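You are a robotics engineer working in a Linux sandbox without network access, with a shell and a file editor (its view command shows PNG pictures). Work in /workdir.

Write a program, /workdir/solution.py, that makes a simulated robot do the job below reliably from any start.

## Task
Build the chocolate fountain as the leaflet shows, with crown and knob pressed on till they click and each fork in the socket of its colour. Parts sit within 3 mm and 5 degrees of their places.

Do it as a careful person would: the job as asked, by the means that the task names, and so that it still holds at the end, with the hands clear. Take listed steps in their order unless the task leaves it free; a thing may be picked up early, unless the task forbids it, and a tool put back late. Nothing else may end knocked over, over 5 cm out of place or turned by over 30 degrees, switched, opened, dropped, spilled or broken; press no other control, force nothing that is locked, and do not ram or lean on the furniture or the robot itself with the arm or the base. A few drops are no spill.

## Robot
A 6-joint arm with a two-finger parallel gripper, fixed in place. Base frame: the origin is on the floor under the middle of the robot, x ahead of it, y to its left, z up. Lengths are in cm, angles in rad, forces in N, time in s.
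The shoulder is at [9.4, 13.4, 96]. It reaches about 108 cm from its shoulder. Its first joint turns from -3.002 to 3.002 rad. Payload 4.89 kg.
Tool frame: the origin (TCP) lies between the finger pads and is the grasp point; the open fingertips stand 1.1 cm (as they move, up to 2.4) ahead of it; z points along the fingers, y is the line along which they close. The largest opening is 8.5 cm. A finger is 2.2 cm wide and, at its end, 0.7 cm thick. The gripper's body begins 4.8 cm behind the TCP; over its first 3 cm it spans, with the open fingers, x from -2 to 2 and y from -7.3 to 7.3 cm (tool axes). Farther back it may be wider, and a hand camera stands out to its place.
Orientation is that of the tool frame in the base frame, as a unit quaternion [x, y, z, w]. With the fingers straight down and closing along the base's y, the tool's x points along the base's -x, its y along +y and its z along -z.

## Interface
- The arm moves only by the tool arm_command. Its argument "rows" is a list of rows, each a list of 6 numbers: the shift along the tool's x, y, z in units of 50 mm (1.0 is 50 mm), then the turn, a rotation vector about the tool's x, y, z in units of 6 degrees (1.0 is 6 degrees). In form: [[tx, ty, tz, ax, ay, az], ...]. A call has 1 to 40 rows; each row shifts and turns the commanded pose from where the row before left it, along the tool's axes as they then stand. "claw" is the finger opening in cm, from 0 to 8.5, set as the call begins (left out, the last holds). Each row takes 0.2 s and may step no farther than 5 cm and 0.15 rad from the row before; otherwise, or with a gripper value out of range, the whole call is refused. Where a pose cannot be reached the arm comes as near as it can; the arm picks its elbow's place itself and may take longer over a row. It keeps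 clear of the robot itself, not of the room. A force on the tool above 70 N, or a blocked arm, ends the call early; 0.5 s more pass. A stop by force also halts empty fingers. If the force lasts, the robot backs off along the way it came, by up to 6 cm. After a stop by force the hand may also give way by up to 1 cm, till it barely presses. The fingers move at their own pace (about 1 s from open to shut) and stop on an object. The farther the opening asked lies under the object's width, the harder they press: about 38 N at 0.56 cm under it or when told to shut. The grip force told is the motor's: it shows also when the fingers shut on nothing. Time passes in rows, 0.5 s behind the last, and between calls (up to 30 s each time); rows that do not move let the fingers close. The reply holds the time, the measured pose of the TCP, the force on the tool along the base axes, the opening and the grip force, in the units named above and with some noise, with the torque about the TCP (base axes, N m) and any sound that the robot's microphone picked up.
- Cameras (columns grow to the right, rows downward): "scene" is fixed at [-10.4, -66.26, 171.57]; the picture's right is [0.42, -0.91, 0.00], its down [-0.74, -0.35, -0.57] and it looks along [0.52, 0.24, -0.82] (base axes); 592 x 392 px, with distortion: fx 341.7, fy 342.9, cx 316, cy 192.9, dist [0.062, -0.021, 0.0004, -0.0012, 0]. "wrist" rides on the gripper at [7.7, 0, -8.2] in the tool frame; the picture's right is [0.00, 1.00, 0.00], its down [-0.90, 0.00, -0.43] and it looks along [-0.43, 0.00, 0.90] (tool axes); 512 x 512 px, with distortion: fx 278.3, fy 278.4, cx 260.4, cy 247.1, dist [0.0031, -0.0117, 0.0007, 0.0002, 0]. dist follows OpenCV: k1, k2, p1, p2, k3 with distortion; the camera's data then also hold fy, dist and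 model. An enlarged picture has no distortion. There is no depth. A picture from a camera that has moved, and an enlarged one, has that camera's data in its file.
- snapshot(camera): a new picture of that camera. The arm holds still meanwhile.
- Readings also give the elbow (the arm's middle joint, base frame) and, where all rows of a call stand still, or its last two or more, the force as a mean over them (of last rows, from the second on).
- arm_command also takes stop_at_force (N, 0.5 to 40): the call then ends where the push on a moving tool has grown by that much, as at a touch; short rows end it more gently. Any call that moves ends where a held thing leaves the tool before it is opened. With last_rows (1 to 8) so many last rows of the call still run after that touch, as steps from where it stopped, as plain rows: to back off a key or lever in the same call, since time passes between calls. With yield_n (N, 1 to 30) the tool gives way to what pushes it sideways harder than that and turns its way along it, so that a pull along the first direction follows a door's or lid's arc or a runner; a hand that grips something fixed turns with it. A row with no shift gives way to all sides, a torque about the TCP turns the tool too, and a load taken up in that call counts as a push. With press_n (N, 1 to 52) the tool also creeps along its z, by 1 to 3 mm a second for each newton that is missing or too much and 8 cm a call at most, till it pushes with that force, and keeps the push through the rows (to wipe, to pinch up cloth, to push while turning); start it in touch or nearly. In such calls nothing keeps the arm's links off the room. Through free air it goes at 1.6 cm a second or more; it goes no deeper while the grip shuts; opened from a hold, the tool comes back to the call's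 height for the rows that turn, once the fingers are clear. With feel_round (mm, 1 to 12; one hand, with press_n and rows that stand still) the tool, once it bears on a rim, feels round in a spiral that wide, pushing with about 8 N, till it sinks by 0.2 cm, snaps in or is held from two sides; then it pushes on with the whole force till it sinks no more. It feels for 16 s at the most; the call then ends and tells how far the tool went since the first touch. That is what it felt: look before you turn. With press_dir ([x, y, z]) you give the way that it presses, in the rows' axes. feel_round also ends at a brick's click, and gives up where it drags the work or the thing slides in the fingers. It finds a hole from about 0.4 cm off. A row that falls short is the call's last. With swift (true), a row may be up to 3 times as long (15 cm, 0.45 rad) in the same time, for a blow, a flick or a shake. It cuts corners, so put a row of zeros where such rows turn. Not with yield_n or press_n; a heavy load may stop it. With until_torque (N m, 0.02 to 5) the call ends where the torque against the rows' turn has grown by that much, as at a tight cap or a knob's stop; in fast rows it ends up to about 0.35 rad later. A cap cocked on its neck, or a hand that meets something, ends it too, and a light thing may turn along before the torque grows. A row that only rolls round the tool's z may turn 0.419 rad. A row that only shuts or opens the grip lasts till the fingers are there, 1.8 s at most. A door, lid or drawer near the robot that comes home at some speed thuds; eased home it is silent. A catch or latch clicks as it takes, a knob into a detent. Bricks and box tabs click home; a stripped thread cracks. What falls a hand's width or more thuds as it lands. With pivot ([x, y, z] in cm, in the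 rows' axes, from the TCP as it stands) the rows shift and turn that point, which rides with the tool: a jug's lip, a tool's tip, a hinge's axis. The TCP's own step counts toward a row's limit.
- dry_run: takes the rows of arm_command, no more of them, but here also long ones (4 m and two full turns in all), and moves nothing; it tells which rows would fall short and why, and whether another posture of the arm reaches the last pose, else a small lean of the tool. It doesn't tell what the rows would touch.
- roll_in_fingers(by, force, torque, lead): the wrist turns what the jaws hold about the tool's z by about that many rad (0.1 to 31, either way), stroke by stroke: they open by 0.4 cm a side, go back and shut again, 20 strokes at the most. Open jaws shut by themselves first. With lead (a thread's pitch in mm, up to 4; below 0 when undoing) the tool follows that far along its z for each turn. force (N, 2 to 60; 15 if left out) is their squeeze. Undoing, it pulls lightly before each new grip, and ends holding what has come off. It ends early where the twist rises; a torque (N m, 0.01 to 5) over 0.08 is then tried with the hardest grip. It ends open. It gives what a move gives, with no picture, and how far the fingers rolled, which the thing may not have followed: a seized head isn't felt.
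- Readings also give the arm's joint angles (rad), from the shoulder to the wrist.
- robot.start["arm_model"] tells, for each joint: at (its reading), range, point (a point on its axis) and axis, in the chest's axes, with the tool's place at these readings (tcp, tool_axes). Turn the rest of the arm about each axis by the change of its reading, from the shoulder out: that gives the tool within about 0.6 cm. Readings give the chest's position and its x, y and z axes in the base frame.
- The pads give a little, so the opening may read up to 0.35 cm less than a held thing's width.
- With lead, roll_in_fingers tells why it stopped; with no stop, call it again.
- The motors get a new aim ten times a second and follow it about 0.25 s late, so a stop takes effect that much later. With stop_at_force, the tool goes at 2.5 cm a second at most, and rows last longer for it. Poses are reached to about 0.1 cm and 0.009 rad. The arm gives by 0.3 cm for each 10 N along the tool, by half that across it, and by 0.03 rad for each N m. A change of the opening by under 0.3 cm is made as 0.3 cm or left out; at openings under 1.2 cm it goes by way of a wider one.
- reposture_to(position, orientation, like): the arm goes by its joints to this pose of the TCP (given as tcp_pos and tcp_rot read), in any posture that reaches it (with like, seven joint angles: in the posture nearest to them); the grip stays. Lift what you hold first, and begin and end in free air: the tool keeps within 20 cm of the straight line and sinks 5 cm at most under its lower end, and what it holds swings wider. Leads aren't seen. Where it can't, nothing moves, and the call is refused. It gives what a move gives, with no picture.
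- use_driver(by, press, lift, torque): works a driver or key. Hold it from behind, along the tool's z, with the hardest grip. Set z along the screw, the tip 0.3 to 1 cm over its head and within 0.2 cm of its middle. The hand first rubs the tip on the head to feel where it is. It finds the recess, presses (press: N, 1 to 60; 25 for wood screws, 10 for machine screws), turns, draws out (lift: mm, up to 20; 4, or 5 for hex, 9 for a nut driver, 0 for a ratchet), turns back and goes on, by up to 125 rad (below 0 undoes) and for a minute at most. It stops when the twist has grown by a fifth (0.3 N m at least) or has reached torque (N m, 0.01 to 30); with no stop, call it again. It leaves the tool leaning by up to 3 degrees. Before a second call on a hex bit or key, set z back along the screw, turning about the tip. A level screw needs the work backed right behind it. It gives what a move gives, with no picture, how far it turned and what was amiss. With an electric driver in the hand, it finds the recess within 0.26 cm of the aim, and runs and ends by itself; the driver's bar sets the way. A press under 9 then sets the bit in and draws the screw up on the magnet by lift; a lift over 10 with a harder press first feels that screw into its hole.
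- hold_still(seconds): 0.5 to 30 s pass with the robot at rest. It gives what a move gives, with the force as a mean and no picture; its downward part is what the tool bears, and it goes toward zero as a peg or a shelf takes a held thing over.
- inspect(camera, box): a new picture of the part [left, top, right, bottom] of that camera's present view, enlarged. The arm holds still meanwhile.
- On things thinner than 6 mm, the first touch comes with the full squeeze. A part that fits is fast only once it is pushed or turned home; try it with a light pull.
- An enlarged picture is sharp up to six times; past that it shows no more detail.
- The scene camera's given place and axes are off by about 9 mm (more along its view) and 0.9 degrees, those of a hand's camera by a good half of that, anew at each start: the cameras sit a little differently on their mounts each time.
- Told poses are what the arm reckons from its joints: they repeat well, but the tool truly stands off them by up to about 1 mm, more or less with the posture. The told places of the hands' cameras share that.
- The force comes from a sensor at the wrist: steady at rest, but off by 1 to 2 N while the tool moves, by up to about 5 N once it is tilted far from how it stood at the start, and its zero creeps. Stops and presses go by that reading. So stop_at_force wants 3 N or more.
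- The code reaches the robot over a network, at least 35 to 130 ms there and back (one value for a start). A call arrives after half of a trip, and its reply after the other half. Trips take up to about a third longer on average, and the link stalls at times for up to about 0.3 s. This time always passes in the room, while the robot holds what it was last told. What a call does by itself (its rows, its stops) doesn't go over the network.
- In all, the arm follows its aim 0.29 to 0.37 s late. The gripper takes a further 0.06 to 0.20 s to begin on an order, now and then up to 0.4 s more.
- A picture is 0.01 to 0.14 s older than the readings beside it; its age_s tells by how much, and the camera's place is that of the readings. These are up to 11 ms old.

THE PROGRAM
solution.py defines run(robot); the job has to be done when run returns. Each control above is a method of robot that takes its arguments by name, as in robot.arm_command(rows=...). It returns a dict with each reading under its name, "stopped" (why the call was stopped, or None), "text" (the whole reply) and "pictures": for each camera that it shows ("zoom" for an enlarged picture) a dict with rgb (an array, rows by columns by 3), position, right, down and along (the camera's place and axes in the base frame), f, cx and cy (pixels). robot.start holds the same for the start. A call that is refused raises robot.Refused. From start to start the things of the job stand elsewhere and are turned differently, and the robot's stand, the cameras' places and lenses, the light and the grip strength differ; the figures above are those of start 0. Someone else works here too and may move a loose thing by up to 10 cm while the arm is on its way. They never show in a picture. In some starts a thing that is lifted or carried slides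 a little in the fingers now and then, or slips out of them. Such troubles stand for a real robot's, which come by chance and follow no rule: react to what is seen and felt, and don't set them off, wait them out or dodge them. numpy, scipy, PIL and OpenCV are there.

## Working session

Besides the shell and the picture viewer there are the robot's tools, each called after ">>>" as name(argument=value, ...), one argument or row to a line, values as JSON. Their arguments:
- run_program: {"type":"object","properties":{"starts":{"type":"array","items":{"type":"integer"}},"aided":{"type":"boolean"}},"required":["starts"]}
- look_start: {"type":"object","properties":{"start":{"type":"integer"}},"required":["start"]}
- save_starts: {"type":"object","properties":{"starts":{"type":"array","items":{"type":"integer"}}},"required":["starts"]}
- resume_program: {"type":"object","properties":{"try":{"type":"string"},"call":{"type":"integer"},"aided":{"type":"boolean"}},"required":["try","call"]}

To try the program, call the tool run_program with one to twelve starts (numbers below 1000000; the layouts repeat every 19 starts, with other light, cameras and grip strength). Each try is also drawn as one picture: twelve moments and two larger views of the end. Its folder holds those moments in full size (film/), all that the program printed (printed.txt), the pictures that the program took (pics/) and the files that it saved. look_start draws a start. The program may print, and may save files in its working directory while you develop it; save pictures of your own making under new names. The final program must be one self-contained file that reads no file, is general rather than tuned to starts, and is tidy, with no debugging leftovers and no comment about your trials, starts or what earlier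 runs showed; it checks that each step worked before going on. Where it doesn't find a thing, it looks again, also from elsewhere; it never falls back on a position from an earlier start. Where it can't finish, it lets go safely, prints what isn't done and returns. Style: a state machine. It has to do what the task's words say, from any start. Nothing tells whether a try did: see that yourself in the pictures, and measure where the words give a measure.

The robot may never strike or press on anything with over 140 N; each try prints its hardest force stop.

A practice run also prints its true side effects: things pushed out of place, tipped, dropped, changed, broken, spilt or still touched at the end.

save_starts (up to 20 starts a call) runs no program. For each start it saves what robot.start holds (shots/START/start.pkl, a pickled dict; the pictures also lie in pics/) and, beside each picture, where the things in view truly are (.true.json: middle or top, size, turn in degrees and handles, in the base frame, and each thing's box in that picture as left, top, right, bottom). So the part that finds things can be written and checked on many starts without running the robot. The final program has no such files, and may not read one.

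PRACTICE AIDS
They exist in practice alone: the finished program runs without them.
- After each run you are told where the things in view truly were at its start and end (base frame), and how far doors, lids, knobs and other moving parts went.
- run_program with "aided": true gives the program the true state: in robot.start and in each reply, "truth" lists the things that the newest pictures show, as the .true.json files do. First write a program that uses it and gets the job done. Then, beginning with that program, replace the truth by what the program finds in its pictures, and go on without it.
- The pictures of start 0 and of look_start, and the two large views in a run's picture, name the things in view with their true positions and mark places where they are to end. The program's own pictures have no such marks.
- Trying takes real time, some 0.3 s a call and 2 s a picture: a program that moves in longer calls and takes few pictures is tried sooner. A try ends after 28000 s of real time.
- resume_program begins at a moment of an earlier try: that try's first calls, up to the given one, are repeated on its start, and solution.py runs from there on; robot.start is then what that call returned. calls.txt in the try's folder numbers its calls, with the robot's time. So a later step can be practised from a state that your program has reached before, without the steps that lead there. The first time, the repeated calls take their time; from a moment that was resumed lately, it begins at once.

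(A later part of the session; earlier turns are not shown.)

```bash
cd /workdir && cat src/g_job.py
```

```text
# ---------------------------------------------------------------- the job

class State(Enum):
    SURVEY = auto()     # picture the whole table
    CALIBRATE = auto()  # find the base, and correct the camera's mount on it
    MAP = auto()        # find the loose parts
    CHOOSE = auto()     # pick the leaflet's next step
    APPROACH = auto()   # look at the part from close by
    GRASP = auto()
    SET_DOWN = auto()   # put a fallen part into a pose from which it can be fitted
    DRAG = auto()       # draw a fallen part out of a place where the fingers don't fit round it
    CARRY = auto()
    ALIGN = auto()      # measure the part in the fingers, and the base under it
    FIT = auto()
    PRESS = auto()
    VERIFY = auto()
    RECOVER = auto()    # get clear after a trouble
    SEARCH = auto()     # look round for a part that isn't where it should be
    EXAMINE = auto()    # see how a part has come to rest
    PUT_BACK = auto()
    INSPECT = auto()    # look over the finished fountain
    PARK = auto()
    DONE = auto()


class Job:
    MOST_TROUBLES = 12  # for each part
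    MOST_PRESSES = 3    # without a click
    MOST_SURVEYS = 3    # in a row that miss what is needed
    HINTED = 0.4        # the least support of a match that is worth a closer look when a part is lost
    GLIMPSED = 0.48     # the same when it has not been touched
    SEEN = 0.55         # the least support of a match that is believed

    def __init__(self, robot):
        self.robot, self.arm, self.scene = robot, Arm(robot), Scene()
        self.camera = Camera(robot, self.arm)
        self.pictures, self.vain_surveys = [], 0
        self.part = self.plan = None
        self.held = None  # the part's pose in the tool frame while the fingers have it
        self.failed_grasps, self.clicked, self.askew = [], set(), []
        self.troubles, self.presses, self.refits = Counter(), Counter(), 0

    def run(self):
        state = State.SURVEY
        while state is not State.DONE:
            try:
                state = getattr(self, state.name.lower())()
            except (Trouble, self.robot.Refused) as trouble:
                print(f"{self.part.name if self.part else 'table'}, {state.name.lower()}: {trouble}")
                self.troubles[self.part] += 1
                beyond_help = state is State.PARK or self.troubles[self.part] > self.MOST_TROUBLES + 3
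                state = State.DONE if beyond_help else State.RECOVER
        missing = [part.name for part in LEAFLET_ORDER if part not in self.scene.fitted or part in self.askew
                   or part.press_width and part not in self.clicked]
        print(f"Not done: {', '.join(missing)}." if missing else "The fountain is built.")

    # ------------------------------------------------------------ helpers

    def carried_balls(self, opening, held):
        balls = hand_balls(opening)
        return balls if held is None else np.vstack([balls, carry_balls(held[None], self.part.balls)[0]])

    def room(self):
        if self.scene.base is None:
            return Room([(*WORKPLACE[0], WORKPLACE[1], TABLE + 27)])
        return self.scene.room(None if self.held is None else self.part)

    def route_to(self, goal):
        return self.room().route(self.arm.aim, goal, self.carried_balls(self.arm.width, self.held))

    def go(self, goal):
        self.arm.travel(self.route_to(goal))

    def look_round(self, tools, take):
        """A picture from each of the poses that the arm can get to."""
        if self.arm.opening < OPEN - 0.1:
            self.arm.set_fingers(OPEN)
        pictures = []
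        for tool in tools:
            path = self.route_to(tool)
            if path is not None and self.arm.reaches(path):
                self.arm.travel(path)
                pictures.append(take())
        if not pictures:
            raise Trouble("there is no place to look from")
        return pictures

    def look_at_part(self, reach):
        """The loose part's pose, measured from where the hand is."""
        part, believed = self.part, self.scene.loose[self.part]
        picture = self.camera.close(part.hull(believed), reach + 0.5)
        match = fit_resting([picture], part, believed, reach, self.scene.bodies(part))
        if match.support < self.SEEN:
            raise Trouble("it is not where it was seen")
        return face_window(picture, match.at) if part is COLUMN else match.at

    def grasp_pose(self):
        return self.scene.loose[self.part] @ inverse(self.plan.held)

    def over(self, seat, held, margin):
        """The tool's pose that holds the part that far over where it begins to slide on."""
        return shifted(seat, UP * (self.part.entry + margin)) @ inverse(held)

    def carrying(self, end, held, opening):
        """The tool's goal over that end, and its load. Both leave room for a tall part to slide in the fingers."""
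        slid = held @ self.part.slide
        load = np.vstack([self.carried_balls(opening, at) for at in (held, slid)])
        return self.over(end, slid, 3), np.unique(load, axis=0)

    def make_plan(self):
        """Chooses the cheapest grasp with which the robot can run the whole way to the part's end."""
        room, at = self.scene.room(self.part), self.scene.loose[self.part]
        for plan in plans_for(self.scene, self.part, self.failed_grasps):
            grasp, (goal, load) = at @ inverse(plan.held), self.carrying(plan.end, plan.held, plan.width)
            there = self.route_to(shifted(grasp, plan.lead_in))
            onwards = room.route(room.clear_above(grasp, load, 3), goal, load)
            if there and onwards and self.arm.reaches([*there, grasp, *onwards, plan.end @ inverse(plan.held)]):
                self.plan = plan
                return
        raise Trouble("there is no way to take it")

    def grips(self):
        return self.held is not None and self.arm.width > max(self.plan.width - 0.8, 0.12)

    def check_grip(self):
        if not self.grips():
            raise Trouble("the fingers have lost it")

    def lift_clear(self, least=3.0):
        above = self.room().clear_above(self.arm.aim, self.carried_balls(self.arm.width, self.held), least)
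        self.arm.travel(straight(self.arm.aim, above, 1.2))

    def lower(self, goal):
        """Feels the held part down to the tool's goal, circling where it meets a rim; returns whether it got there."""
        arm, overshoot = self.arm, 0.0 if self.part.let_go else 0.3
        near_enough = goal[2, 3] + np.clip(self.part.entry / 4, 0.32, 0.7)
        for _ in range(3):
            below = pose((*arm.aim[:2, 3], goal[2, 3] - overshoot), goal[:3, :3])
            if not arm.feel(below, 5, 0.25) or arm.tool[2, 3] < near_enough:
                return True
            self.check_grip()
            arm.feel_round()
            if arm.tool[2, 3] < near_enough:
                return True
        return False

    def release(self):
        self.held = None
        self.arm.set_fingers(opening_for(self.arm.width))
        self.arm.rise(self.part.height - self.part.grip + 2)

    def fit_seated(self, pictures, part):
        return fit_seated(pictures, part, self.scene.seat(part), self.scene.bodies(part))

    def is_seated(self, part, match):
        off = distance(part.middle(match.at), part.middle(self.scene.seat(part)))
        return match.support >= self.SEEN and off < 0.5 and slant(match.at) < 0.08

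    def needs_pressing(self):
        return self.part.press_width and self.part not in self.clicked and self.presses[self.part] < self.MOST_PRESSES

    def note_fitted(self):
        self.scene.loose.pop(self.part, None)
        self.scene.fitted[self.part] = inverse(self.scene.base) @ self.scene.seat(self.part)
        return State.CHOOSE

    def note_moved(self):
        self.arm.wait(1.5)
        self.troubles[self.part] += 1
        return State.PARK if self.troubles[self.part] >= self.MOST_TROUBLES else State.SEARCH

    # ------------------------------------------------------------ states

    def survey(self):
        if self.vain_surveys >= self.MOST_SURVEYS:
            print(f"The {self.part.name if self.part else 'base'} is nowhere to be seen.")
            return State.PARK
        self.lift_clear()
        self.pictures = self.look_round(survey_poses(self.vain_surveys), self.camera.wide)
        self.vain_surveys += 1
        return State.MAP if self.scene.sockets else State.CALIBRATE

    def calibrate(self):
        scene = self.scene
        sightings = [(picture, spot_base(picture)) for picture in self.pictures]
        sightings = [(picture, match) for picture, match in sightings if match.support > 0.62 and match.points > 500]
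        if not sightings:
            return State.SURVEY
        best = max((match for _, match in sightings), key=lambda match: match.support * match.points).at
        scene.base = upright((*best[:2, 3], TABLE), bearing(best[:3, 0]))
        scene.survey_furniture(self.pictures)
        rim = apply(scene.base, circle(11, 0, 12) + BASE_MIDDLE)
        pictures = self.look_round(viewpoints(scene.room(), rim.mean(0), 34, 4), lambda: self.camera.close(rim, 2))
        close = [(picture, sight_base(picture, scene.base, 2.4)) for picture in pictures]
        close = [(picture, match) for picture, match in close if match.support > 0.65]
        if len(close) < 2:
            return State.SURVEY
        pads = [(picture, sight_pads(picture)) for picture in self.pictures]
        pads = [(picture, match) for picture, match in pads if match.support > 0.85]
        scene.base = calibrate(self.camera, sightings + close, pads, scene.base)
        scene.sockets = match_sockets([picture for picture, _ in close], scene.base)
        scene.survey_furniture(self.pictures)
        return State.MAP

    def map(self):
        view, self.pictures = self.scene.top_view(self.pictures, *WORKPLACE), []
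        for part in SEARCH_ORDER:
            if part not in self.scene.fitted:
                match = self.scene.find(view, part, 0.85 if self.troubles[part] else self.GLIMPSED)
                if match.support >= (self.HINTED if self.troubles[part] or self.vain_surveys > 1 else self.GLIMPSED):
                    self.scene.put(part, match.at)
        return State.CHOOSE

    def choose(self):
        to_do = [part for part in LEAFLET_ORDER if part not in self.scene.fitted]
        if not to_do:
            return State.INSPECT
        self.part = to_do[0]
        unseen = [part for part in to_do if part not in self.scene.loose]
        # A tall part that has not been seen could be knocked over.
        if self.part in unseen or {AUGER, COLUMN} & set(unseen):
            return State.SURVEY
        self.vain_surveys = 0
        laid_out = abs(slant(self.scene.loose[self.part]) - slant(ways_laid_out(self.part)[0])) < 1e-3
        return State.APPROACH if laid_out and not self.troubles[self.part] else State.EXAMINE

    def approach(self):
        self.make_plan()
        hovers = [shifted(self.grasp_pose(), self.plan.lead_in + UP * height) for height in (5, 3, 1)]
        hover = next(tool for tool in hovers if solve_arm([tool])[0][0] > 0)
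        self.go(hover)
        self.arm.set_fingers(max(opening_for(self.plan.width), 6.0))
        self.scene.put(self.part, self.look_at_part(1.0))
        return State.GRASP

    def grasp(self):
        arm, part = self.arm, self.part
        self.make_plan()
        if self.plan.purpose is Purpose.DRAG:
            return State.DRAG
        width, lead_in = self.plan.width, self.plan.lead_in
        arm.set_fingers(opening_for(width))
        self.go(shifted(self.grasp_pose(), lead_in))
        planned, seen = self.scene.loose[part], self.look_at_part(0.6)
        # The planned spin about its axis is kept: another would swing the hand round the part.
        self.scene.put(part, spun(seen, turn_between(seen, planned)[2]))
        if distance(part.middle(seen), part.middle(planned)) > 0.3:
            raise Trouble("it is moving")
        goal = self.grasp_pose()
        arm.settle(shifted(goal, lead_in))
        self.failed_grasps.append(goal)
        if arm.feel(goal, 5, 0.5) and arm.tool[2, 3] > goal[2, 3] + 0.3:
            raise Trouble("the fingers meet something on their way down")
        arm.set_fingers(0)
        if not max(width - 0.5, 0.12) < arm.width < width + (0.7 if part is COLUMN else 0.4):
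            raise Trouble("the fingers have not closed on it")
        self.failed_grasps.pop()
        self.held, self.refits = inverse(arm.tool) @ self.scene.loose[part], 0
        if self.plan.purpose is Purpose.SET_DOWN:
            return State.SET_DOWN
        if not part.grip_radius:
            self.held[1, 3] -= apply(self.held, UP * part.grip)[1]
        return State.CARRY

    def set_down(self):
        arm, goal = self.arm, self.plan.end @ inverse(self.held)
        self.lift_clear()
        self.go(shifted(goal, UP * 2))
        arm.feel(goal, 5, 0.5)
        self.check_grip()
        self.scene.loose[self.part], self.held = self.plan.end, None
        arm.set_fingers(opening_for(arm.width + 1))
        arm.travel(straight(arm.aim, arm.aim @ pose(-UP * 8), 0.6))
        return self.note_moved()

    def drag(self):
        arm, touch = self.arm, self.grasp_pose()
        arm.set_fingers(self.plan.width)
        self.go(shifted(touch, self.plan.lead_in))
        arm.settle(shifted(touch, self.plan.lead_in))
        self.failed_grasps.append(touch)
        if not arm.feel(shifted(touch, -UP * 0.5), 4, 0.1) or arm.tool[2, 3] > touch[2, 3] + 0.4:
            raise Trouble("the fingertips do not come down on it")
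        arm.wipe(self.plan.end[:3, 3] - self.scene.loose[self.part][:3, 3])
        self.scene.loose[self.part] = self.plan.end
        self.lift_clear()
        return self.note_moved()

    def carry(self):
        self.lift_clear(5.5)
        goal, load = self.carrying(self.plan.end, self.held, self.arm.width)
        self.arm.travel(self.room().low_route(self.arm.aim, goal, load))
        return State.ALIGN

    def align(self):
        arm, part = self.arm, self.part
        self.check_grip()
        self.follow_base()
        for _ in range(3):
            expected = arm.tool @ self.held
            picture = self.camera.close(part.hull(expected), 1.0 + 0.15 * part.height)
            match = fit_held(picture, part, expected)
            if match.support < self.SEEN:
                raise Trouble("it can't be made out in the fingers")
            self.held = inverse(arm.tool) @ match.at
            self.choose_turn()
            goal = self.over(self.plan.end, self.held, 0.8)
            if distance(match.at[:3, 3], expected[:3, 3]) < 0.5 and slant(match.at) < 0.03:
                break
            self.go(shifted(goal, UP))
        self.go(shifted(goal, UP * 0.5))
        arm.settle(goal)
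        return State.FIT

    def follow_base(self):
        """Checks that the base still stands where it did, and corrects its pose if it has been moved."""
        scene, picture = self.scene, self.camera.wide()
        others = [*scene.bodies(self.part)[1:], (self.part.shapes, self.arm.tool @ self.held)]
        slack, seat = [0.3, 0.3, 0, 0, 0, 0.03], scene.seat(self.part)
        match = refine([picture], BASE, scene.base, scene.base, slack, others)
        if match.support < 0.45 and match.points > 150:
            ranges = {0: span(10, 0.25), 1: span(10, 0.25), 5: span(0.4, 0.04)}
            match = locate([picture], BASE, scene.base, scene.base, ranges, slack, others)
        change = match.at @ inverse(scene.base)
        if match.support > 0.6 and match.points > 150 and distance((change @ seat)[:3, 3], seat[:3, 3]) > 0.25:
            scene.base, self.plan.end = match.at, change @ self.plan.end

    def choose_turn(self):
        """Keeps the planned turn of the seat if the hand still gets there, else takes the next best."""
        part, room, planned = self.part, self.room(), self.plan.end
        seats = [seat for _, seat in seat_turns(room, part, self.scene.seat(part), self.held)]
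        seats.sort(key=lambda seat: not np.allclose(seat, planned, atol=0.01))
        for seat in [*seats[:8], planned]:
            path = self.route_to(self.over(seat, self.held, 1.5))
            if path and self.arm.reaches([*path, seat @ inverse(self.held)]):
                self.plan.end = seat
                return
        raise Trouble("the hand can't get to the seat with it")

    def fit(self):
        self.arm.sounds.clear()
        self.clicked.discard(self.part)
        goal = shifted(self.plan.end, UP * self.part.let_go) @ inverse(self.held)
        if not self.lower(goal):
            raise Trouble("it does not go down onto its seat")
        self.check_grip()
        self.scene.loose[self.part] = self.plan.end
        self.release()
        return State.PRESS if self.part.press_width else State.VERIFY

    def press(self):
        arm, part = self.arm, self.part
        top = apply(self.scene.seat(part), UP * part.height)
        rotations = [attitude(heading, tilt) for tilt in (0, 0.15) for heading in HEADINGS]
        tools = [pose(top - rotation[:, 2] * tip_reach(part.press_width), rotation) for rotation in rotations]
        leans = np.array([1 + tool[2, 2] for tool in tools])
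        rolls = np.abs(solve_arm(tools)[1][:, 5] - solve_arm([arm.aim])[1][0, 5])
        tool = tools[np.argmin(self.scene.room(part).crowding(tools, part.press_width, 3) + 200 * leans + rolls)]
        arm.set_fingers(part.press_width)
        self.go(shifted(tool, UP * 2))
        arm.settle(shifted(tool, UP * 1.2))
        for force in (6, 12, 18, 26, 34):
            if "snap" not in arm.sounds:
                arm.feel(shifted(tool, -UP * 1.2), force, 0.06)
        self.presses[part] += 1
        if "snap" in arm.sounds:
            self.clicked.add(part)
        arm.travel(straight(arm.aim, shifted(tool, UP * 4), 1.5))
        if self.needs_pressing():
            raise Trouble("it has not clicked")
        arm.set_fingers(opening_for(part.width))
        return State.VERIFY

    def verify(self):
        part, seat = self.part, self.scene.seat(self.part)
        self.arm.wait(1.0)
        if not self.is_seated(part, self.fit_seated([self.camera.close(part.hull(seat), 1.0)], part)):
            raise Trouble("it is not seen on its seat")
        return self.note_fitted()

    def recover(self):
        arm, part, give_up = self.arm, self.part, self.troubles[self.part] >= self.MOST_TROUBLES
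        arm.wait(1.5)
        if self.grips():
            self.refits += 1
            spent = give_up or self.refits > 2 or self.plan.purpose is not Purpose.FIT
            return State.PUT_BACK if spent else State.CARRY
        if self.held is not None:
            self.scene.loose[part], self.held = upright((*part.middle(arm.tool @ self.held)[:2], TABLE)), None
        if part is None:
            return State.PARK if give_up else State.SURVEY
        if arm.opening < opening_for(arm.width):
            arm.set_fingers(opening_for(arm.width))
        self.lift_clear()
        return State.PARK if give_up else State.SEARCH if part in self.scene.loose else State.SURVEY

    def search(self):
        part, scene, seat = self.part, self.scene, self.scene.seat(self.part)
        last_seen = part.middle(scene.loose[part])
        pictures = self.look_round(viewpoints(scene.room(), last_seen, 38, 3), self.camera.wide)
        del scene.loose[part]
        match = scene.find(scene.top_view(pictures, last_seen, 24), part, 0.85)
        if distance(last_seen[:2], seat[:2, 3]) < 8:
            seated, stuck = self.fit_seated(pictures, part), fit_stuck(pictures, part, seat, scene.bodies(part))
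            match = stuck if stuck.support > match.support else match
            rivalled = match.support > seated.support + 0.05 and match.points > seated.points / 2
            if self.is_seated(part, seated) and not rivalled:
                scene.loose[part] = seated.at
                return State.PRESS if self.needs_pressing() else self.note_fitted()
        if match.support < self.HINTED:
            return State.SURVEY
        scene.put(part, match.at)
        return State.EXAMINE

    def examine(self):
        part, scene = self.part, self.scene
        found = scene.loose[part]
        tools = viewpoints(scene.room(), part.middle(found), 22 + part.height, 4)
        pictures = self.look_round(tools, lambda: self.camera.close(part.hull(found), 1.5 + 0.1 * part.height))
        match = fit_any_way(pictures, part, found, scene.bodies(part))
        middle = part.middle(match.at)
        possible = scene.vacant(middle, part) or distance(middle[:2], scene.seat(part)[:2, 3]) < 3
        if match.support < self.GLIMPSED or not possible:
            scene.mistaken[part] = part.middle(scene.loose.pop(part))
            raise Trouble("it is not where it was seen")
        scene.put(part, match.at)
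        return State.APPROACH

    def put_back(self):
        """Sets the part down where it came from or, with no way there, on whatever is under the hand."""
        arm, goal = self.arm, self.scene.loose[self.part] @ inverse(self.held)
        self.lift_clear()
        path = self.route_to(shifted(goal, UP * 3))
        if path:
            arm.travel(path)
            self.lower(goal)
        else:
            arm.feel(shifted(arm.aim, UP * (TABLE - arm.aim[2, 3])), 5, 0.5)
        self.scene.loose[self.part] = arm.tool @ self.held
        self.release()
        return State.PARK if self.troubles[self.part] >= self.MOST_TROUBLES else State.SEARCH

    def inspect(self):
        """The auger and the column are out of sight by now."""
        scene = self.scene
        hull = np.vstack([part.hull(at) for part, at in scene.places().items()])
        tools = viewpoints(scene.room(), apply(scene.base, (4, 0, 10)), 36, 3)
        pictures = self.look_round(tools, lambda: self.camera.close(hull, 1))
        matches = {part: self.fit_seated(pictures, part) for part in LEAFLET_ORDER if part not in (AUGER, COLUMN)}
        self.askew = [part for part, match in matches.items() if match.points > 100 and not self.is_seated(part, match)]
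        for part in self.askew:
            if part in (KNOB, CROWN, *FORKS):  # the others lie under parts that are fitted
                self.part, scene.loose[part] = part, scene.base @ scene.fitted.pop(part)
                raise Trouble("it has left its seat")
        return State.PARK

    def park(self):
        self.lift_clear()
        self.look_round(survey_poses(0)[1:2], lambda: None)
        return State.DONE


def run(robot):
    Job(robot).run()
```

>>> run_program(
  starts=[182,183,184,185,186,187,188,189,190,191,192,193],
)

```text
start 182: the program ran to its end; ended at 604 s after 345 calls; force stops 0; side effects: none; picture: runs/046_start182/film.png
truly, at the start (base frame, cm): fountain base middle [46.9, -65.1, 77.5], turned -23.0 degrees; fountain basin middle [66.1, -49.4, 75.7], turned -131.0 degrees; auger middle [21.5, -59.2, 81.0], turned -121.0 degrees; fountain column middle [30.7, -53.1, 81.1], turned -144.0 degrees; large tier middle [33.7, -86.0, 75.2], turned 135.0 degrees; medium tier middle [79.6, -40.8, 75.2], turned -131.0 degrees; small tier middle [94.5, -38.6, 75.2], turned -64.0 degrees; green dipping fork middle [48.3, -31.7, 76.0], turned -133.0 degrees; red dipping fork middle [45.6, -34.6, 76.0], turned -133.0 degrees; blue dipping fork middle [42.9, -37.6, 76.0], turned -133.0 degrees; yellow dipping fork middle [40.0, -40.6, 76.0], turned -133.0 degrees; fountain crown middle [87.0, -25.6, 75.1], turned 143.0 degrees; speed knob middle [73.4, -16.9, 74.9], turned 103.0 degrees; auger stand middle [21.5, -59.2, 75.2], turned -121.0 degrees
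truly, at the end (base frame, cm): fountain base middle [46.9, -65.1, 77.5], turned -23.0 degrees; fountain basin middle [48.0, -62.6, 80.2], turned -165.0 degrees; auger middle [48.0, -62.6, 85.6], turned -21.0 degrees; fountain column middle [48.0, -62.7, 85.9], turned -144.0 degrees; large tier middle [48.0, -62.8, 83.8], turned 152.0 degrees; medium tier middle [48.0, -62.7, 87.0], turned -154.0 degrees; small tier middle [48.0, -62.7, 90.0], turned -97.0 degrees; green dipping fork middle [48.7, -73.9, 81.7], turned 122.0 degrees; red dipping fork middle [37.3, -65.1, 81.7], turned 103.0 degrees; blue dipping fork middle [53.5, -72.0, 81.7], turned 122.0 degrees; yellow dipping fork middle [39.3, -69.8, 81.7], turned 120.0 degrees; fountain crown middle [48.0, -62.7, 93.3], turned 110.0 degrees; speed knob middle [43.8, -72.3, 76.9], turned 69.0 degrees; fork rest middle [44.4, -36.2, 74.9], turned -133.0 degrees
[345] The fountain is built.

start 183: the program ran to its end; ended at 586 s after 347 calls; force stops 0; side effects: none; picture: runs/046_start183/film.png
truly, at the start (base frame, cm): fountain base middle [48.5, -43.5, 77.5], turned 134.0 degrees; fountain basin middle [69.5, -54.6, 75.7], turned -127.0 degrees; auger middle [55.2, -59.7, 81.0], turned -126.0 degrees; fountain column middle [28.9, -67.0, 81.1], turned -39.0 degrees; large tier middle [37.0, -76.2, 75.2], turned 59.0 degrees; medium tier middle [89.7, -38.9, 75.2], turned 94.0 degrees; small tier middle [92.5, -17.1, 75.2], turned -146.0 degrees; green dipping fork middle [77.2, -19.0, 76.0], turned -144.0 degrees; red dipping fork middle [73.9, -21.4, 76.0], turned -144.0 degrees; blue dipping fork middle [70.7, -23.7, 76.0], turned -144.0 degrees; yellow dipping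 fork middle [67.3, -26.1, 76.0], turned -144.0 degrees; fountain crown middle [100.7, -8.8, 75.1], turned 67.0 degrees; speed knob middle [78.2, -30.7, 74.9], turned 153.0 degrees
truly, at the end (base frame, cm): fountain base middle [48.5, -43.5, 77.5], turned 134.0 degrees; fountain basin middle [46.7, -45.3, 80.2], turned -134.0 degrees; auger middle [46.5, -45.4, 85.6], turned -161.0 degrees; fountain column middle [46.6, -45.4, 85.9], turned 13.0 degrees; large tier middle [46.6, -45.4, 83.8], turned 73.0 degrees; medium tier middle [46.6, -45.5, 87.0], turned 59.0 degrees; small tier middle [46.6, -45.4, 90.0], turned 169.0 degrees; green dipping fork middle [50.1, -34.7, 81.7], turned -50.0 degrees; red dipping fork middle [57.4, -47.2, 81.7], turned -80.0 degrees; blue dipping fork middle [45.0, -34.6, 81.7], turned -9.0 degrees; yellow dipping fork middle [57.4, -42.1, 81.7], turned -102.0 degrees; fountain crown middle [46.6, -45.4, 93.3], turned 11.0 degrees; speed knob middle [54.1, -38.0, 76.9], turned 98.0 degrees
[347] The fountain is built.

start 184: the program ran to its end; ended at 901 s after 491 calls; force stops 0; side effects: none; picture: runs/046_start184/film.png
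truly, at the start (base frame, cm): fountain base middle [35.8, -52.5, 77.5], turned 53.0 degrees; fountain basin middle [62.0, -44.8, 75.7], turned -54.0 degrees; auger middle [16.6, -58.3, 81.0], turned -113.0 degrees; fountain column middle [20.7, -74.1, 81.1], turned 85.0 degrees; large tier middle [40.0, -80.7, 75.2], turned -40.0 degrees; medium tier middle [83.1, -31.1, 75.2], turned -19.0 degrees; small tier middle [90.5, -18.4, 75.2], turned -27.0 degrees; green dipping fork middle [60.0, -21.8, 76.0], turned -162.0 degrees; red dipping fork middle [56.2, -23.0, 76.0], turned -162.0 degrees; blue dipping fork middle [52.4, -24.2, 76.0], turned -162.0 degrees; yellow dipping fork middle [48.5, -25.5, 76.0], turned -162.0 degrees; fountain crown middle [75.3, -11.5, 75.1], turned -143.0 degrees; speed knob middle [72.2, -17.3, 74.9], turned 55.0 degrees; fork rest middle [54.3, -23.8, 74.9], turned -162.0 degrees
truly, at the end (base frame, cm): fountain base middle [35.8, -52.5, 77.5], turned 53.0 degrees; fountain basin middle [33.7, -50.9, 80.2], turned -61.0 degrees; auger middle [33.6, -50.9, 85.6], turned 50.0 degrees; fountain column middle [33.6, -50.9, 85.9], turned 53.0 degrees; large tier middle [33.6, -50.9, 83.8], turned -42.0 degrees; medium tier middle [33.6, -51.0, 87.0], turned -66.0 degrees; small tier middle [33.7, -50.9, 90.0], turned -84.0 degrees; green dipping fork middle [44.8, -52.7, 81.7], turned -109.0 degrees; red dipping fork middle [33.4, -61.8, 81.7], turned 160.0 degrees; blue dipping fork middle [44.1, -47.6, 81.7], turned -82.0 degrees; yellow dipping fork middle [38.5, -61.0, 81.7], turned -114.0 degrees; fountain crown middle [33.6, -50.9, 93.3], turned -110.0 degrees; speed knob middle [42.0, -57.2, 76.9], turned -18.0 degrees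; fork rest middle [54.4, -23.8, 74.9], turned -162.0 degrees
[39] knob, grasp: it is not where it was seen
[251] crown, carry: it slipped out of the fingers
[329] crown, carry: it slipped out of the fingers
[491] The fountain is built.

start 185: the program ran to its end; ended at 641 s after 382 calls; force stops 0; side effects: none; picture: runs/046_start185/film.png
truly, at the start (base frame, cm): fountain base middle [41.3, -39.4, 77.5], turned -127.0 degrees; fountain basin middle [69.3, -32.1, 75.7], turned -146.0 degrees; auger middle [18.5, -44.1, 81.0], turned -167.0 degrees; fountain column middle [13.8, -55.7, 81.1], turned 73.0 degrees; large tier middle [33.6, -64.7, 75.2], turned 60.0 degrees; medium tier middle [77.6, -15.7, 75.2], turned 47.0 degrees; small tier middle [70.7, 3.8, 75.2], turned -153.0 degrees; green dipping fork middle [61.0, -17.6, 76.0], turned -156.0 degrees; red dipping fork middle [57.3, -19.3, 76.0], turned -156.0 degrees; blue dipping fork middle [53.7, -20.9, 76.0], turned -156.0 degrees; yellow dipping fork middle [49.9, -22.7, 76.0], turned -156.0 degrees; fountain crown middle [68.1, -6.7, 75.1], turned -128.0 degrees; speed knob middle [92.5, -18.7, 74.9], turned -76.0 degrees; auger stand middle [18.5, -44.1, 75.2], turned -167.0 degrees; fork rest middle [55.5, -20.3, 74.9], turned -156.0 degrees
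truly, at the end (base frame, cm): fountain base middle [41.3, -39.4, 77.5], turned -127.0 degrees; fountain basin middle [43.5, -41.0, 80.2], turned -173.0 degrees; auger middle [43.5, -41.0, 85.6], turned -118.0 degrees; fountain column middle [43.5, -41.0, 85.9], turned 113.0 degrees; large tier middle [43.5, -41.0, 83.8], turned 83.0 degrees; medium tier middle [43.5, -41.1, 87.0], turned 9.0 degrees; small tier middle [43.6, -41.0, 90.0], turned -180.0 degrees; green dipping fork middle [32.4, -39.1, 81.7], turned -12.0 degrees; red dipping fork middle [43.7, -30.1, 81.7], turned -22.0 degrees; blue dipping fork middle [33.0, -44.1, 81.7], turned 150.0 degrees; yellow dipping fork middle [38.6, -30.8, 81.7], turned -34.0 degrees; fountain crown middle [43.5, -41.0, 93.3], turned -165.0 degrees; speed knob middle [35.1, -34.7, 76.9], turned -143.0 degrees
[195] small tier, grasp: it is not where it was seen
[382] The fountain is built.

start 186: the program ran to its end; ended at 593 s after 343 calls; force stops 0; side effects: none; picture: runs/046_start186/film.png
truly, at the start (base frame, cm): fountain base middle [47.5, -44.9, 77.5], turned -2.0 degrees; fountain basin middle [73.2, -32.4, 75.7], turned -134.0 degrees; auger middle [29.0, -62.9, 81.0], turned -136.0 degrees; fountain column middle [18.2, -58.0, 81.1], turned 127.0 degrees; large tier middle [36.9, -74.6, 75.2], turned 147.0 degrees; medium tier middle [88.6, -23.8, 75.2], turned 146.0 degrees; small tier middle [98.7, -32.3, 75.2], turned 21.0 degrees; green dipping fork middle [63.5, -15.3, 76.0], turned -119.0 degrees; red dipping fork middle [61.5, -18.8, 76.0], turned -119.0 degrees; blue dipping fork middle [59.6, -22.2, 76.0], turned -119.0 degrees; yellow dipping fork middle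 [57.6, -25.8, 76.0], turned -119.0 degrees; fountain crown middle [71.5, -10.6, 75.1], turned -148.0 degrees; speed knob middle [91.9, -12.7, 74.9], turned 86.0 degrees; fork rest middle [60.7, -20.7, 74.9], turned -119.0 degrees
truly, at the end (base frame, cm): fountain base middle [47.5, -44.9, 77.5], turned -2.0 degrees; fountain basin middle [47.7, -42.2, 80.2], turned -157.0 degrees; auger middle [47.6, -42.3, 85.6], turned 3.0 degrees; fountain column middle [47.7, -42.3, 85.9], turned 118.0 degrees; large tier middle [47.7, -42.4, 83.8], turned 165.0 degrees; medium tier middle [47.7, -42.4, 87.0], turned 115.0 degrees; small tier middle [47.7, -42.3, 90.0], turned -11.0 degrees; green dipping fork middle [52.4, -52.5, 81.7], turned 173.0 degrees; red dipping fork middle [38.5, -48.2, 81.7], turned 113.0 degrees; blue dipping fork middle [56.2, -49.0, 81.7], turned -77.0 degrees; yellow dipping fork middle [42.0, -52.0, 81.7], turned 172.0 degrees; fountain crown middle [47.7, -42.3, 93.3], turned 148.0 degrees; speed knob middle [47.2, -52.7, 76.9], turned 63.0 degrees
[343] The fountain is built.

start 187: the program ran to its end; ended at 601 s after 347 calls; force stops 0; side effects: none; picture: runs/046_start187/film.png
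truly, at the start (base frame, cm): fountain base middle [55.0, -59.2, 77.5], turned 34.0 degrees; fountain basin middle [74.0, -39.0, 75.7], turned -136.0 degrees; auger middle [33.5, -51.8, 81.0], turned -97.0 degrees; fountain column middle [19.3, -64.9, 81.1], turned 80.0 degrees; large tier middle [48.4, -84.4, 75.2], turned -22.0 degrees; medium tier middle [100.7, -39.7, 75.2], turned 169.0 degrees; small tier middle [73.0, -13.1, 75.2], turned 151.0 degrees; green dipping fork middle [63.8, -19.3, 76.0], turned -128.0 degrees; red dipping fork middle [61.3, -22.4, 76.0], turned -128.0 degrees; blue dipping fork middle [58.8, -25.6, 76.0], turned -128.0 degrees; yellow dipping fork middle [56.3, -28.8, 76.0], turned -128.0 degrees; fountain crown middle [88.6, -14.3, 75.1], turned -43.0 degrees; speed knob middle [41.9, -34.8, 74.9], turned -173.0 degrees; fork rest middle [60.2, -24.2, 74.9], turned -128.0 degrees
truly, at the end (base frame, cm): fountain base middle [55.0, -59.2, 77.5], turned 34.0 degrees; fountain basin middle [53.5, -56.9, 80.2], turned -163.0 degrees; auger middle [53.5, -57.0, 85.6], turned 33.0 degrees; fountain column middle [53.5, -57.0, 85.9], turned 154.0 degrees; large tier middle [53.5, -57.0, 83.8], turned -7.0 degrees; medium tier middle [53.5, -57.0, 87.0], turned 131.0 degrees; small tier middle [53.5, -57.0, 90.0], turned 115.0 degrees; green dipping fork middle [63.4, -62.4, 81.7], turned 139.0 degrees; red dipping fork middle [49.7, -67.2, 81.7], turned 140.0 degrees; blue dipping fork middle [64.4, -57.4, 81.7], turned -50.0 degrees; yellow dipping fork middle [54.6, -68.2, 81.7], turned 118.0 degrees; fountain crown middle [53.5, -57.0, 93.3], turned -80.0 degrees; speed knob middle [59.3, -65.7, 76.9], turned 141.0 degrees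; auger stand middle [33.5, -51.8, 75.2], turned -97.0 degrees
[347] The fountain is built.

start 188: the program ran to its end; ended at 605 s after 342 calls; force stops 0; side effects: none; picture: runs/046_start188/film.png
truly, at the start (base frame, cm): fountain base middle [54.8, -51.1, 77.5], turned 11.0 degrees; fountain basin middle [79.8, -34.4, 75.7], turned -134.0 degrees; auger middle [29.8, -62.5, 81.0], turned -146.0 degrees; fountain column middle [24.4, -68.4, 81.1], turned -105.0 degrees; large tier middle [40.9, -76.7, 75.2], turned 106.0 degrees; medium tier middle [93.9, -14.9, 75.2], turned -37.0 degrees; small tier middle [79.0, -7.9, 75.2], turned 114.0 degrees; green dipping fork middle [67.4, -13.4, 76.0], turned -135.0 degrees; red dipping fork middle [64.6, -16.3, 76.0], turned -135.0 degrees; blue dipping fork middle [61.8, -19.1, 76.0], turned -135.0 degrees; yellow dipping fork middle [58.9, -22.1, 76.0], turned -135.0 degrees; fountain crown middle [103.4, -34.9, 75.1], turned 172.0 degrees; speed knob middle [83.9, -0.9, 74.9], turned -127.0 degrees; auger stand middle [29.8, -62.5, 75.2], turned -146.0 degrees
truly, at the end (base frame, cm): fountain base middle [54.8, -51.1, 77.5], turned 11.0 degrees; fountain basin middle [54.3, -48.4, 80.2], turned -153.0 degrees; auger middle [54.2, -48.5, 85.6], turned -16.0 degrees; fountain column middle [54.3, -48.5, 85.9], turned -108.0 degrees; large tier middle [54.3, -48.5, 83.8], turned 121.0 degrees; medium tier middle [54.3, -48.6, 87.0], turned -76.0 degrees; small tier middle [54.3, -48.5, 90.0], turned 75.0 degrees; green dipping fork middle [61.4, -57.2, 81.7], turned 147.0 degrees; red dipping fork middle [46.9, -56.5, 81.7], turned 132.0 degrees; blue dipping fork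 middle [64.1, -53.0, 81.7], turned -53.0 degrees; yellow dipping fork middle [51.2, -59.3, 81.7], turned 157.0 degrees; fountain crown middle [54.3, -48.5, 93.3], turned 151.0 degrees; speed knob middle [56.4, -58.7, 76.9], turned -175.0 degrees
[342] The fountain is built.

start 189: the program ran to its end; ended at 713 s after 428 calls; force stops 0; side effects: none; picture: runs/046_start189/film.png
truly, at the start (base frame, cm): fountain base middle [47.5, -48.1, 77.5], turned -140.0 degrees; fountain basin middle [68.8, -36.0, 75.7], turned -125.0 degrees; auger middle [22.2, -44.0, 81.0], turned -131.0 degrees; fountain column middle [11.4, -72.7, 81.1], turned 71.0 degrees; large tier middle [35.9, -66.6, 75.2], turned -110.0 degrees; medium tier middle [75.4, -9.2, 75.2], turned -115.0 degrees; small tier middle [92.4, -17.3, 75.2], turned -70.0 degrees; green dipping fork middle [63.4, -12.5, 76.0], turned -137.0 degrees; red dipping fork middle [60.5, -15.2, 76.0], turned -137.0 degrees; blue dipping fork middle [57.6, -17.9, 76.0], turned -137.0 degrees; yellow dipping fork middle [54.6, -20.8, 76.0], turned -137.0 degrees; fountain crown middle [65.2, -3.8, 75.1], turned -112.0 degrees; speed knob middle [46.4, -27.3, 74.9], turned -166.0 degrees; auger stand middle [22.2, -44.0, 75.2], turned -131.0 degrees
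truly, at the end (base frame, cm): fountain base middle [47.5, -48.1, 77.5], turned -140.0 degrees; fountain basin middle [49.3, -50.2, 80.2], turned -145.0 degrees; auger middle [49.2, -50.2, 85.6], turned -144.0 degrees; fountain column middle [49.2, -50.3, 85.9], turned 105.0 degrees; large tier middle [49.2, -50.3, 83.8], turned -91.0 degrees; medium tier middle [49.2, -50.3, 87.0], turned -150.0 degrees; small tier middle [49.2, -50.3, 90.0], turned -111.0 degrees; green dipping fork middle [38.7, -45.8, 81.7], turned 75.0 degrees; red dipping fork middle [51.9, -39.6, 81.7], turned -33.0 degrees; blue dipping fork middle [38.4, -51.0, 81.7], turned 127.0 degrees; yellow dipping fork middle [46.8, -39.2, 81.7], turned -36.0 degrees; fountain crown middle [49.2, -50.3, 93.3], turned 168.0 degrees; speed knob middle [42.5, -42.2, 76.9], turned 144.0 degrees
[127] column, carry: it slipped out of the fingers
[157] large tier, carry: it slipped out of the fingers
[219] medium tier, carry: it slipped out of the fingers
[428] The fountain is built.

start 190: the program ran to its end; ended at 599 s after 349 calls; force stops 0; side effects: none; picture: runs/046_start190/film.png
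truly, at the start (base frame, cm): fountain base middle [48.3, -46.9, 77.5], turned 46.0 degrees; fountain basin middle [71.4, -37.4, 75.7], turned -136.0 degrees; auger middle [32.6, -62.2, 81.0], turned -110.0 degrees; fountain column middle [25.1, -51.2, 81.1], turned -26.0 degrees; large tier middle [25.1, -76.8, 75.2], turned 97.0 degrees; medium tier middle [80.1, -24.2, 75.2], turned 143.0 degrees; small tier middle [90.4, -17.3, 75.2], turned -31.0 degrees; green dipping fork middle [60.3, -12.3, 76.0], turned -114.0 degrees; red dipping fork middle [58.6, -16.0, 76.0], turned -114.0 degrees; blue dipping fork middle [57.0, -19.6, 76.0], turned -114.0 degrees; yellow dipping fork middle [55.3, -23.4, 76.0], turned -114.0 degrees; fountain crown middle [75.5, -13.3, 75.1], turned -142.0 degrees; speed knob middle [34.3, -32.7, 74.9], turned -149.0 degrees; fork rest middle [57.9, -18.0, 74.9], turned -114.0 degrees
truly, at the end (base frame, cm): fountain base middle [48.3, -46.9, 77.5], turned 46.0 degrees; fountain basin middle [46.4, -45.0, 80.2], turned -129.0 degrees; auger middle [46.4, -45.0, 85.6], turned 50.0 degrees; fountain column middle [46.4, -45.1, 85.9], turned 46.0 degrees; large tier middle [46.5, -45.1, 83.8], turned 122.0 degrees; medium tier middle [46.5, -45.2, 87.0], turned 109.0 degrees; small tier middle [46.4, -45.2, 90.0], turned -75.0 degrees; green dipping fork middle [57.2, -48.3, 81.7], turned -177.0 degrees; red dipping fork middle [44.9, -55.9, 81.7], turned 161.0 degrees; blue dipping fork middle [57.1, -43.2, 81.7], turned -89.0 degrees; yellow dipping fork middle [50.0, -55.7, 81.7], turned 151.0 degrees; fountain crown middle [46.4, -45.1, 93.3], turned 174.0 degrees; speed knob middle [53.9, -52.4, 76.9], turned -173.0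 degrees
[349] The fountain is built.

start 191: the program ran to its end; ended at 644 s after 384 calls; force stops 0; side effects: none; picture: runs/046_start191/film.png
truly, at the start (base frame, cm): fountain base middle [50.0, -42.8, 77.5], turned 135.0 degrees; fountain basin middle [70.3, -30.1, 75.7], turned -146.0 degrees; auger middle [35.4, -52.6, 81.0], turned -118.0 degrees; fountain column middle [33.3, -37.4, 81.1], turned 40.0 degrees; large tier middle [40.9, -71.8, 75.2], turned 33.0 degrees; medium tier middle [89.8, -26.2, 75.2], turned 46.0 degrees; small tier middle [62.9, -7.7, 75.2], turned -120.0 degrees; green dipping fork middle [50.5, -14.7, 76.0], turned -136.0 degrees; red dipping fork middle [47.6, -17.5, 76.0], turned -136.0 degrees; blue dipping fork middle [44.7, -20.3, 76.0], turned -136.0 degrees; yellow dipping fork middle [41.8, -23.2, 76.0], turned -136.0 degrees; fountain crown middle [78.7, 0.3, 75.1], turned -165.0 degrees; speed knob middle [69.3, 3.3, 74.9], turned -68.0 degrees; fork rest middle [46.3, -19.1, 74.9], turned -136.0 degrees
truly, at the end (base frame, cm): fountain base middle [50.0, -42.8, 77.5], turned 135.0 degrees; fountain basin middle [48.2, -44.7, 80.2], turned -161.0 degrees; auger middle [48.1, -44.7, 85.6], turned 129.0 degrees; fountain column middle [48.1, -44.8, 85.9], turned 18.0 degrees; large tier middle [48.0, -44.8, 83.8], turned 49.0 degrees; medium tier middle [48.1, -44.9, 87.0], turned 20.0 degrees; small tier middle [48.1, -44.8, 90.0], turned -152.0 degrees; green dipping fork middle [51.6, -34.0, 81.7], turned -59.0 degrees; red dipping fork middle [58.8, -46.5, 81.7], turned 171.0 degrees; blue dipping fork middle [46.4, -33.9, 81.7], turned -49.0 degrees; yellow dipping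 fork middle [58.9, -41.4, 81.7], turned -60.0 degrees; fountain crown middle [48.1, -44.8, 93.3], turned 150.0 degrees; speed knob middle [55.6, -37.4, 76.9], turned -143.0 degrees; auger stand middle [35.4, -52.6, 75.2], turned -118.0 degrees
[152] large tier, carry: it slipped out of the fingers
[384] The fountain is built.

start 192: the program ran to its end; ended at 668 s after 385 calls; force stops 0; side effects: none; picture: runs/046_start192/film.png
truly, at the start (base frame, cm): fountain base middle [54.2, -41.9, 77.5], turned -30.0 degrees; fountain basin middle [72.4, -28.2, 75.7], turned -133.0 degrees; auger middle [32.7, -46.2, 81.0], turned -114.0 degrees; fountain column middle [24.5, -57.3, 81.1], turned 165.0 degrees; large tier middle [43.1, -62.3, 75.2], turned -139.0 degrees; medium tier middle [88.0, -20.3, 75.2], turned -155.0 degrees; small tier middle [96.8, -3.2, 75.2], turned 112.0 degrees; green dipping fork middle [68.9, -9.7, 76.0], turned -133.0 degrees; red dipping fork middle [66.2, -12.6, 76.0], turned -133.0 degrees; blue dipping fork middle [63.5, -15.5, 76.0], turned -133.0 degrees; yellow dipping fork middle [60.6, -18.6, 76.0], turned -133.0 degrees; fountain crown middle [93.4, 8.4, 75.1], turned 50.0 degrees; speed knob middle [45.7, -21.6, 74.9], turned 70.0 degrees; auger stand middle [32.7, -46.2, 75.2], turned -114.0 degrees
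truly, at the end (base frame, cm): fountain base middle [54.2, -41.9, 77.5], turned -30.0 degrees; fountain basin middle [55.6, -39.6, 80.2], turned -146.0 degrees; auger middle [55.6, -39.6, 85.6], turned -29.0 degrees; fountain column middle [55.5, -39.7, 85.9], turned -149.0 degrees; large tier middle [55.6, -39.7, 83.8], turned -118.0 degrees; medium tier middle [55.6, -39.7, 87.0], turned 175.0 degrees; small tier middle [55.5, -39.7, 90.0], turned 72.0 degrees; green dipping fork middle [55.1, -50.9, 81.7], turned 167.0 degrees; red dipping fork middle [44.7, -40.8, 81.7], turned 97.0 degrees; blue dipping fork middle [60.1, -49.5, 81.7], turned 166.0 degrees; yellow dipping fork middle [46.1, -45.7, 81.7], turned 145.0 degrees; fountain crown middle [55.5, -39.7, 93.3], turned 0.0 degrees; speed knob middle [50.3, -48.7, 76.9], turned 50.0 degrees; auger stand middle [32.7, -46.2, 75.2], turned -114.0 degrees
[76] basin, carry: it slipped out of the fingers
[385] The fountain is built.

start 193: the program ran to its end; ended at 703 s after 392 calls; force stops 0; side effects: none; picture: runs/046_start193/film.png
truly, at the start (base frame, cm): fountain base middle [41.3, -55.8, 77.5], turned -135.0 degrees; fountain basin middle [69.1, -46.5, 75.7], turned -113.0 degrees; auger middle [27.8, -66.3, 81.0], turned -99.0 degrees; fountain column middle [23.1, -76.0, 81.1], turned -39.0 degrees; large tier middle [50.0, -84.5, 75.2], turned 167.0 degrees; medium tier middle [83.0, -33.5, 75.2], turned -90.0 degrees; small tier middle [97.9, -24.2, 75.2], turned 2.0 degrees; green dipping fork middle [58.3, -26.5, 76.0], turned -156.0 degrees; red dipping fork middle [54.6, -28.1, 76.0], turned -156.0 degrees; blue dipping fork middle [51.0, -29.8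, 76.0], turned -156.0 degrees; yellow dipping fork middle [47.2, -31.5, 76.0], turned -156.0 degrees; fountain crown middle [67.9, -10.5, 75.1], turned 4.0 degrees; speed knob middle [80.4, -7.8, 74.9], turned 146.0 degrees; auger stand middle [27.8, -66.3, 75.2], turned -99.0 degrees; fork rest middle [52.8, -29.2, 74.9], turned -156.0 degrees
truly, at the end (base frame, cm): fountain base middle [41.3, -55.8, 77.5], turned -135.0 degrees; fountain basin middle [43.3, -57.7, 80.2], turned -138.0 degrees; auger middle [43.3, -57.7, 85.6], turned -140.0 degrees; fountain column middle [43.2, -57.8, 85.9], turned -16.0 degrees; large tier middle [43.3, -57.8, 83.8], turned 174.0 degrees; medium tier middle [43.2, -57.8, 87.0], turned -118.0 degrees; small tier middle [43.3, -57.8, 90.0], turned -40.0 degrees; green dipping fork middle [32.5, -54.3, 81.7], turned 42.0 degrees; red dipping fork middle [45.0, -46.8, 81.7], turned -27.0 degrees; blue dipping fork middle [32.5, -59.4, 81.7], turned 141.0 degrees; yellow dipping fork middle [39.9, -46.9, 81.7], turned -10.0 degrees; fountain crown middle [43.2, -57.8, 93.3], turned -40.0 degrees; speed knob middle [35.8, -50.3, 76.9], turned 72.0 degrees; fork rest middle [52.9, -29.1, 74.9], turned -156.0 degrees
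[164] large tier, verify: it is not seen on its seat
[185] medium tier, grasp: it is not where it was seen
[392] The fountain is built.
```

```bash
cd /workdir && sed -n 1,200p runs/046_start193/log.txt | grep -n -i -A14 "large tier" | sed -n 1,70p | cut -c1-200; for r in runs/046_*; do echo $r $(grep -c "feel_round\|stop" $r/log.txt); done; cat work/rep.py | head -30
```

```text
17:[31 46s]    search large tier 0.76 819 [49.91, -84.61, 75.25] 0.0 
18-[31 46s]    search medium tier 0.83 811 [83.03, -33.63, 75.25] 0.0 
19-[31 46s]    search small tier 0.77 545 [98.02, -24.27, 75.25] 0.0 
20-[31 46s]    search auger 0.61 724 [27.71, -66.29, 81.0] 0.0 
21-[31 46s]    search column 0.68 961 [22.98, -76.08, 81.1] 0.0 
22-[31 46s]    search crown 0.85 466 [67.87, -10.55, 75.1] 0.0 
23-[31 46s]    search blue fork 0.77 403 [50.99, -29.75, 76.0] 90.0 
24-[31 46s]    search green fork 0.73 256 [58.25, -26.47, 76.0] 90.0 
25-[31 46s]    search yellow fork 0.75 400 [47.21, -31.48, 76.0] 90.0 
26-[31 46s]    search red fork 0.79 255 [54.61, -28.12, 76.0] 90.0 
27-[31 46s]    search knob 0.97 158 [80.42, -7.89, 74.9] 0.0 
28-[31 46s] CHOOSE  cpu 35
29-[31 46s] APPROACH KNOB cpu 35
30-[32 46s]    plan FIT 28.71 tilt 0 roll [0.06, 0.39] spin 150
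31-[35 82s]    look knob 1.0 76 [80.42, -7.79, 74.9] 0.0 
--
103:[141 256s] APPROACH LARGE TIER cpu 46
104-[142 256s]    plan FIT 79.96 tilt 15 roll [-0.01, -0.06] spin -130
105:[145 263s]    look large tier 0.82 268 [49.91, -84.52, 75.25] 0.0 
106:[145 263s] GRASP LARGE TIER cpu 46
107-[146 263s]    plan FIT 79.96 tilt 15 roll [-0.01, -0.06] spin -130
108:[149 266s]    look large tier 0.78 305 [49.91, -84.5, 75.25] 0.0 
109:[152 271s] CARRY LARGE TIER cpu 47
110:[154 278s] ALIGN LARGE TIER cpu 47
111:[156 278s]    held large tier 0.85 258 [43.33, -57.65, 95.99] 0.4 
112-[156 278s]      moved [-0.01, 0.05, 0.04]
113:[159 281s] FIT LARGE TIER cpu 47
114-[160 288s]    lowered True [0.06, -0.09, 0.06] 5.04
115:[162 291s] VERIFY LARGE TIER cpu 47
116:[164 293s]    seated large tier 0.77 203 [43.32, -57.63, 84.12] 4.8 
117-[164 293s]      off [0.07, 0.08, 0.32]
118:[164 293s] !! large tier, verify: it is not seen on its seat
119:[164 293s] RECOVER LARGE TIER cpu 47
120:[167 298s] SEARCH LARGE TIER cpu 47
121:[177 308s]    search large tier 0.21 666 [38.72, -47.95, 75.25] 0.0 
122:[177 308s]    search fallen large tier 0.32 563 [25.73, -34.85, 76.82] 15.6 
123:[177 308s]    search fallen large tier 0.24 442 [26.25, -33.67, 74.85] 164.8 
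124:[177 308s]    search fallen large tier 0.23 727 [41.04, -46.56, 77.17] 15.4 
125:[177 308s]    search fallen large tier 0.25 634 [40.22, -47.78, 77.44] 162.1 
126:[177 308s]    search fallen large tier 0.26 483 [43.85, -55.15, 79.52] 13.4 
127:[177 308s]    search fallen large tier 0.43 539 [44.06, -55.39, 81.4] 159.1 
128:[177 308s]    seated large tier 0.75 706 [43.37, -57.63, 84.1] 4.4 
129-[177 308s]      off [0.12, 0.08, 0.3]
130:[177 308s]    stuck large tier 0.76 695 [43.31, -57.51, 84.04] 4.7 
131:[177 308s] CHOOSE LARGE TIER cpu 107
132-[177 308s] APPROACH MEDIUM TIER cpu 107
133-[178 308s]    plan FIT 33.53 tilt 0 roll [-0.05, -0.06] spin -170
134-[181 346s]    look medium tier 0.85 264 [83.03, -33.51, 75.25] 0.0 
135-[181 346s] GRASP MEDIUM TIER cpu 108
136-[182 346s]    plan FIT 33.53 tilt 0 roll [-0.05, -0.06] spin -170
137-[185 350s]    look medium tier 0.04 252 [83.05, -33.01, 75.25] 0.0 
138-[185 350s] !! medium tier, grasp: it is not where it was seen
139-[185 350s] RECOVER MEDIUM TIER cpu 108
140-[188 355s] SEARCH MEDIUM TIER cpu 108
141-[198 369s]    search medium tier 0.86 822 [85.41, -40.96, 75.25] 0.0 
142-[198 369s] EXAMINE MEDIUM TIER cpu 109
143-[210 386s]    examined medium tier 0.86 1070 [85.44, -40.94, 75.25] 0.0 
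144-[210 386s] APPROACH MEDIUM TIER cpu 112
145-[211 386s]    plan FIT 33.54 tilt 0 roll [0.07, -0.06] spin -160
runs/046_start182 16
runs/046_start183 15
runs/046_start184 16
runs/046_start185 17
runs/046_start186 16
runs/046_start187 15
runs/046_start188 15
runs/046_start189 21
runs/046_start190 16
runs/046_start191 18
runs/046_start192 14
runs/046_start193 16
"""short report of runs: python3 work/rep.py 016"""
import sys,glob,re,pickle,numpy as np
for run in sorted(glob.glob(f'/workdir/runs/{sys.argv[1]}_*'),key=lambda r:int(r.split('start')[-1])):
    try: T=open(run+'/log.txt').read().splitlines()
    except OSError: print(run,'no log'); continue
    print('==',run.split('/')[-1],T[-1])
    for l in T:
        if '!!' in l and 'is built' not in l or 'Error' in l or 'thud' in l: print('    ',l[:150])
        m=re.search(r'\]    (look|held|seated|search) ([a-z ]+?) (\d\.\d+) (\d+) \[',l)
        if m and 'fallen' not in m[2] and float(m[3])<(0.55 if m[1]=='search' else 0.63): print('       low',l[:130])
```

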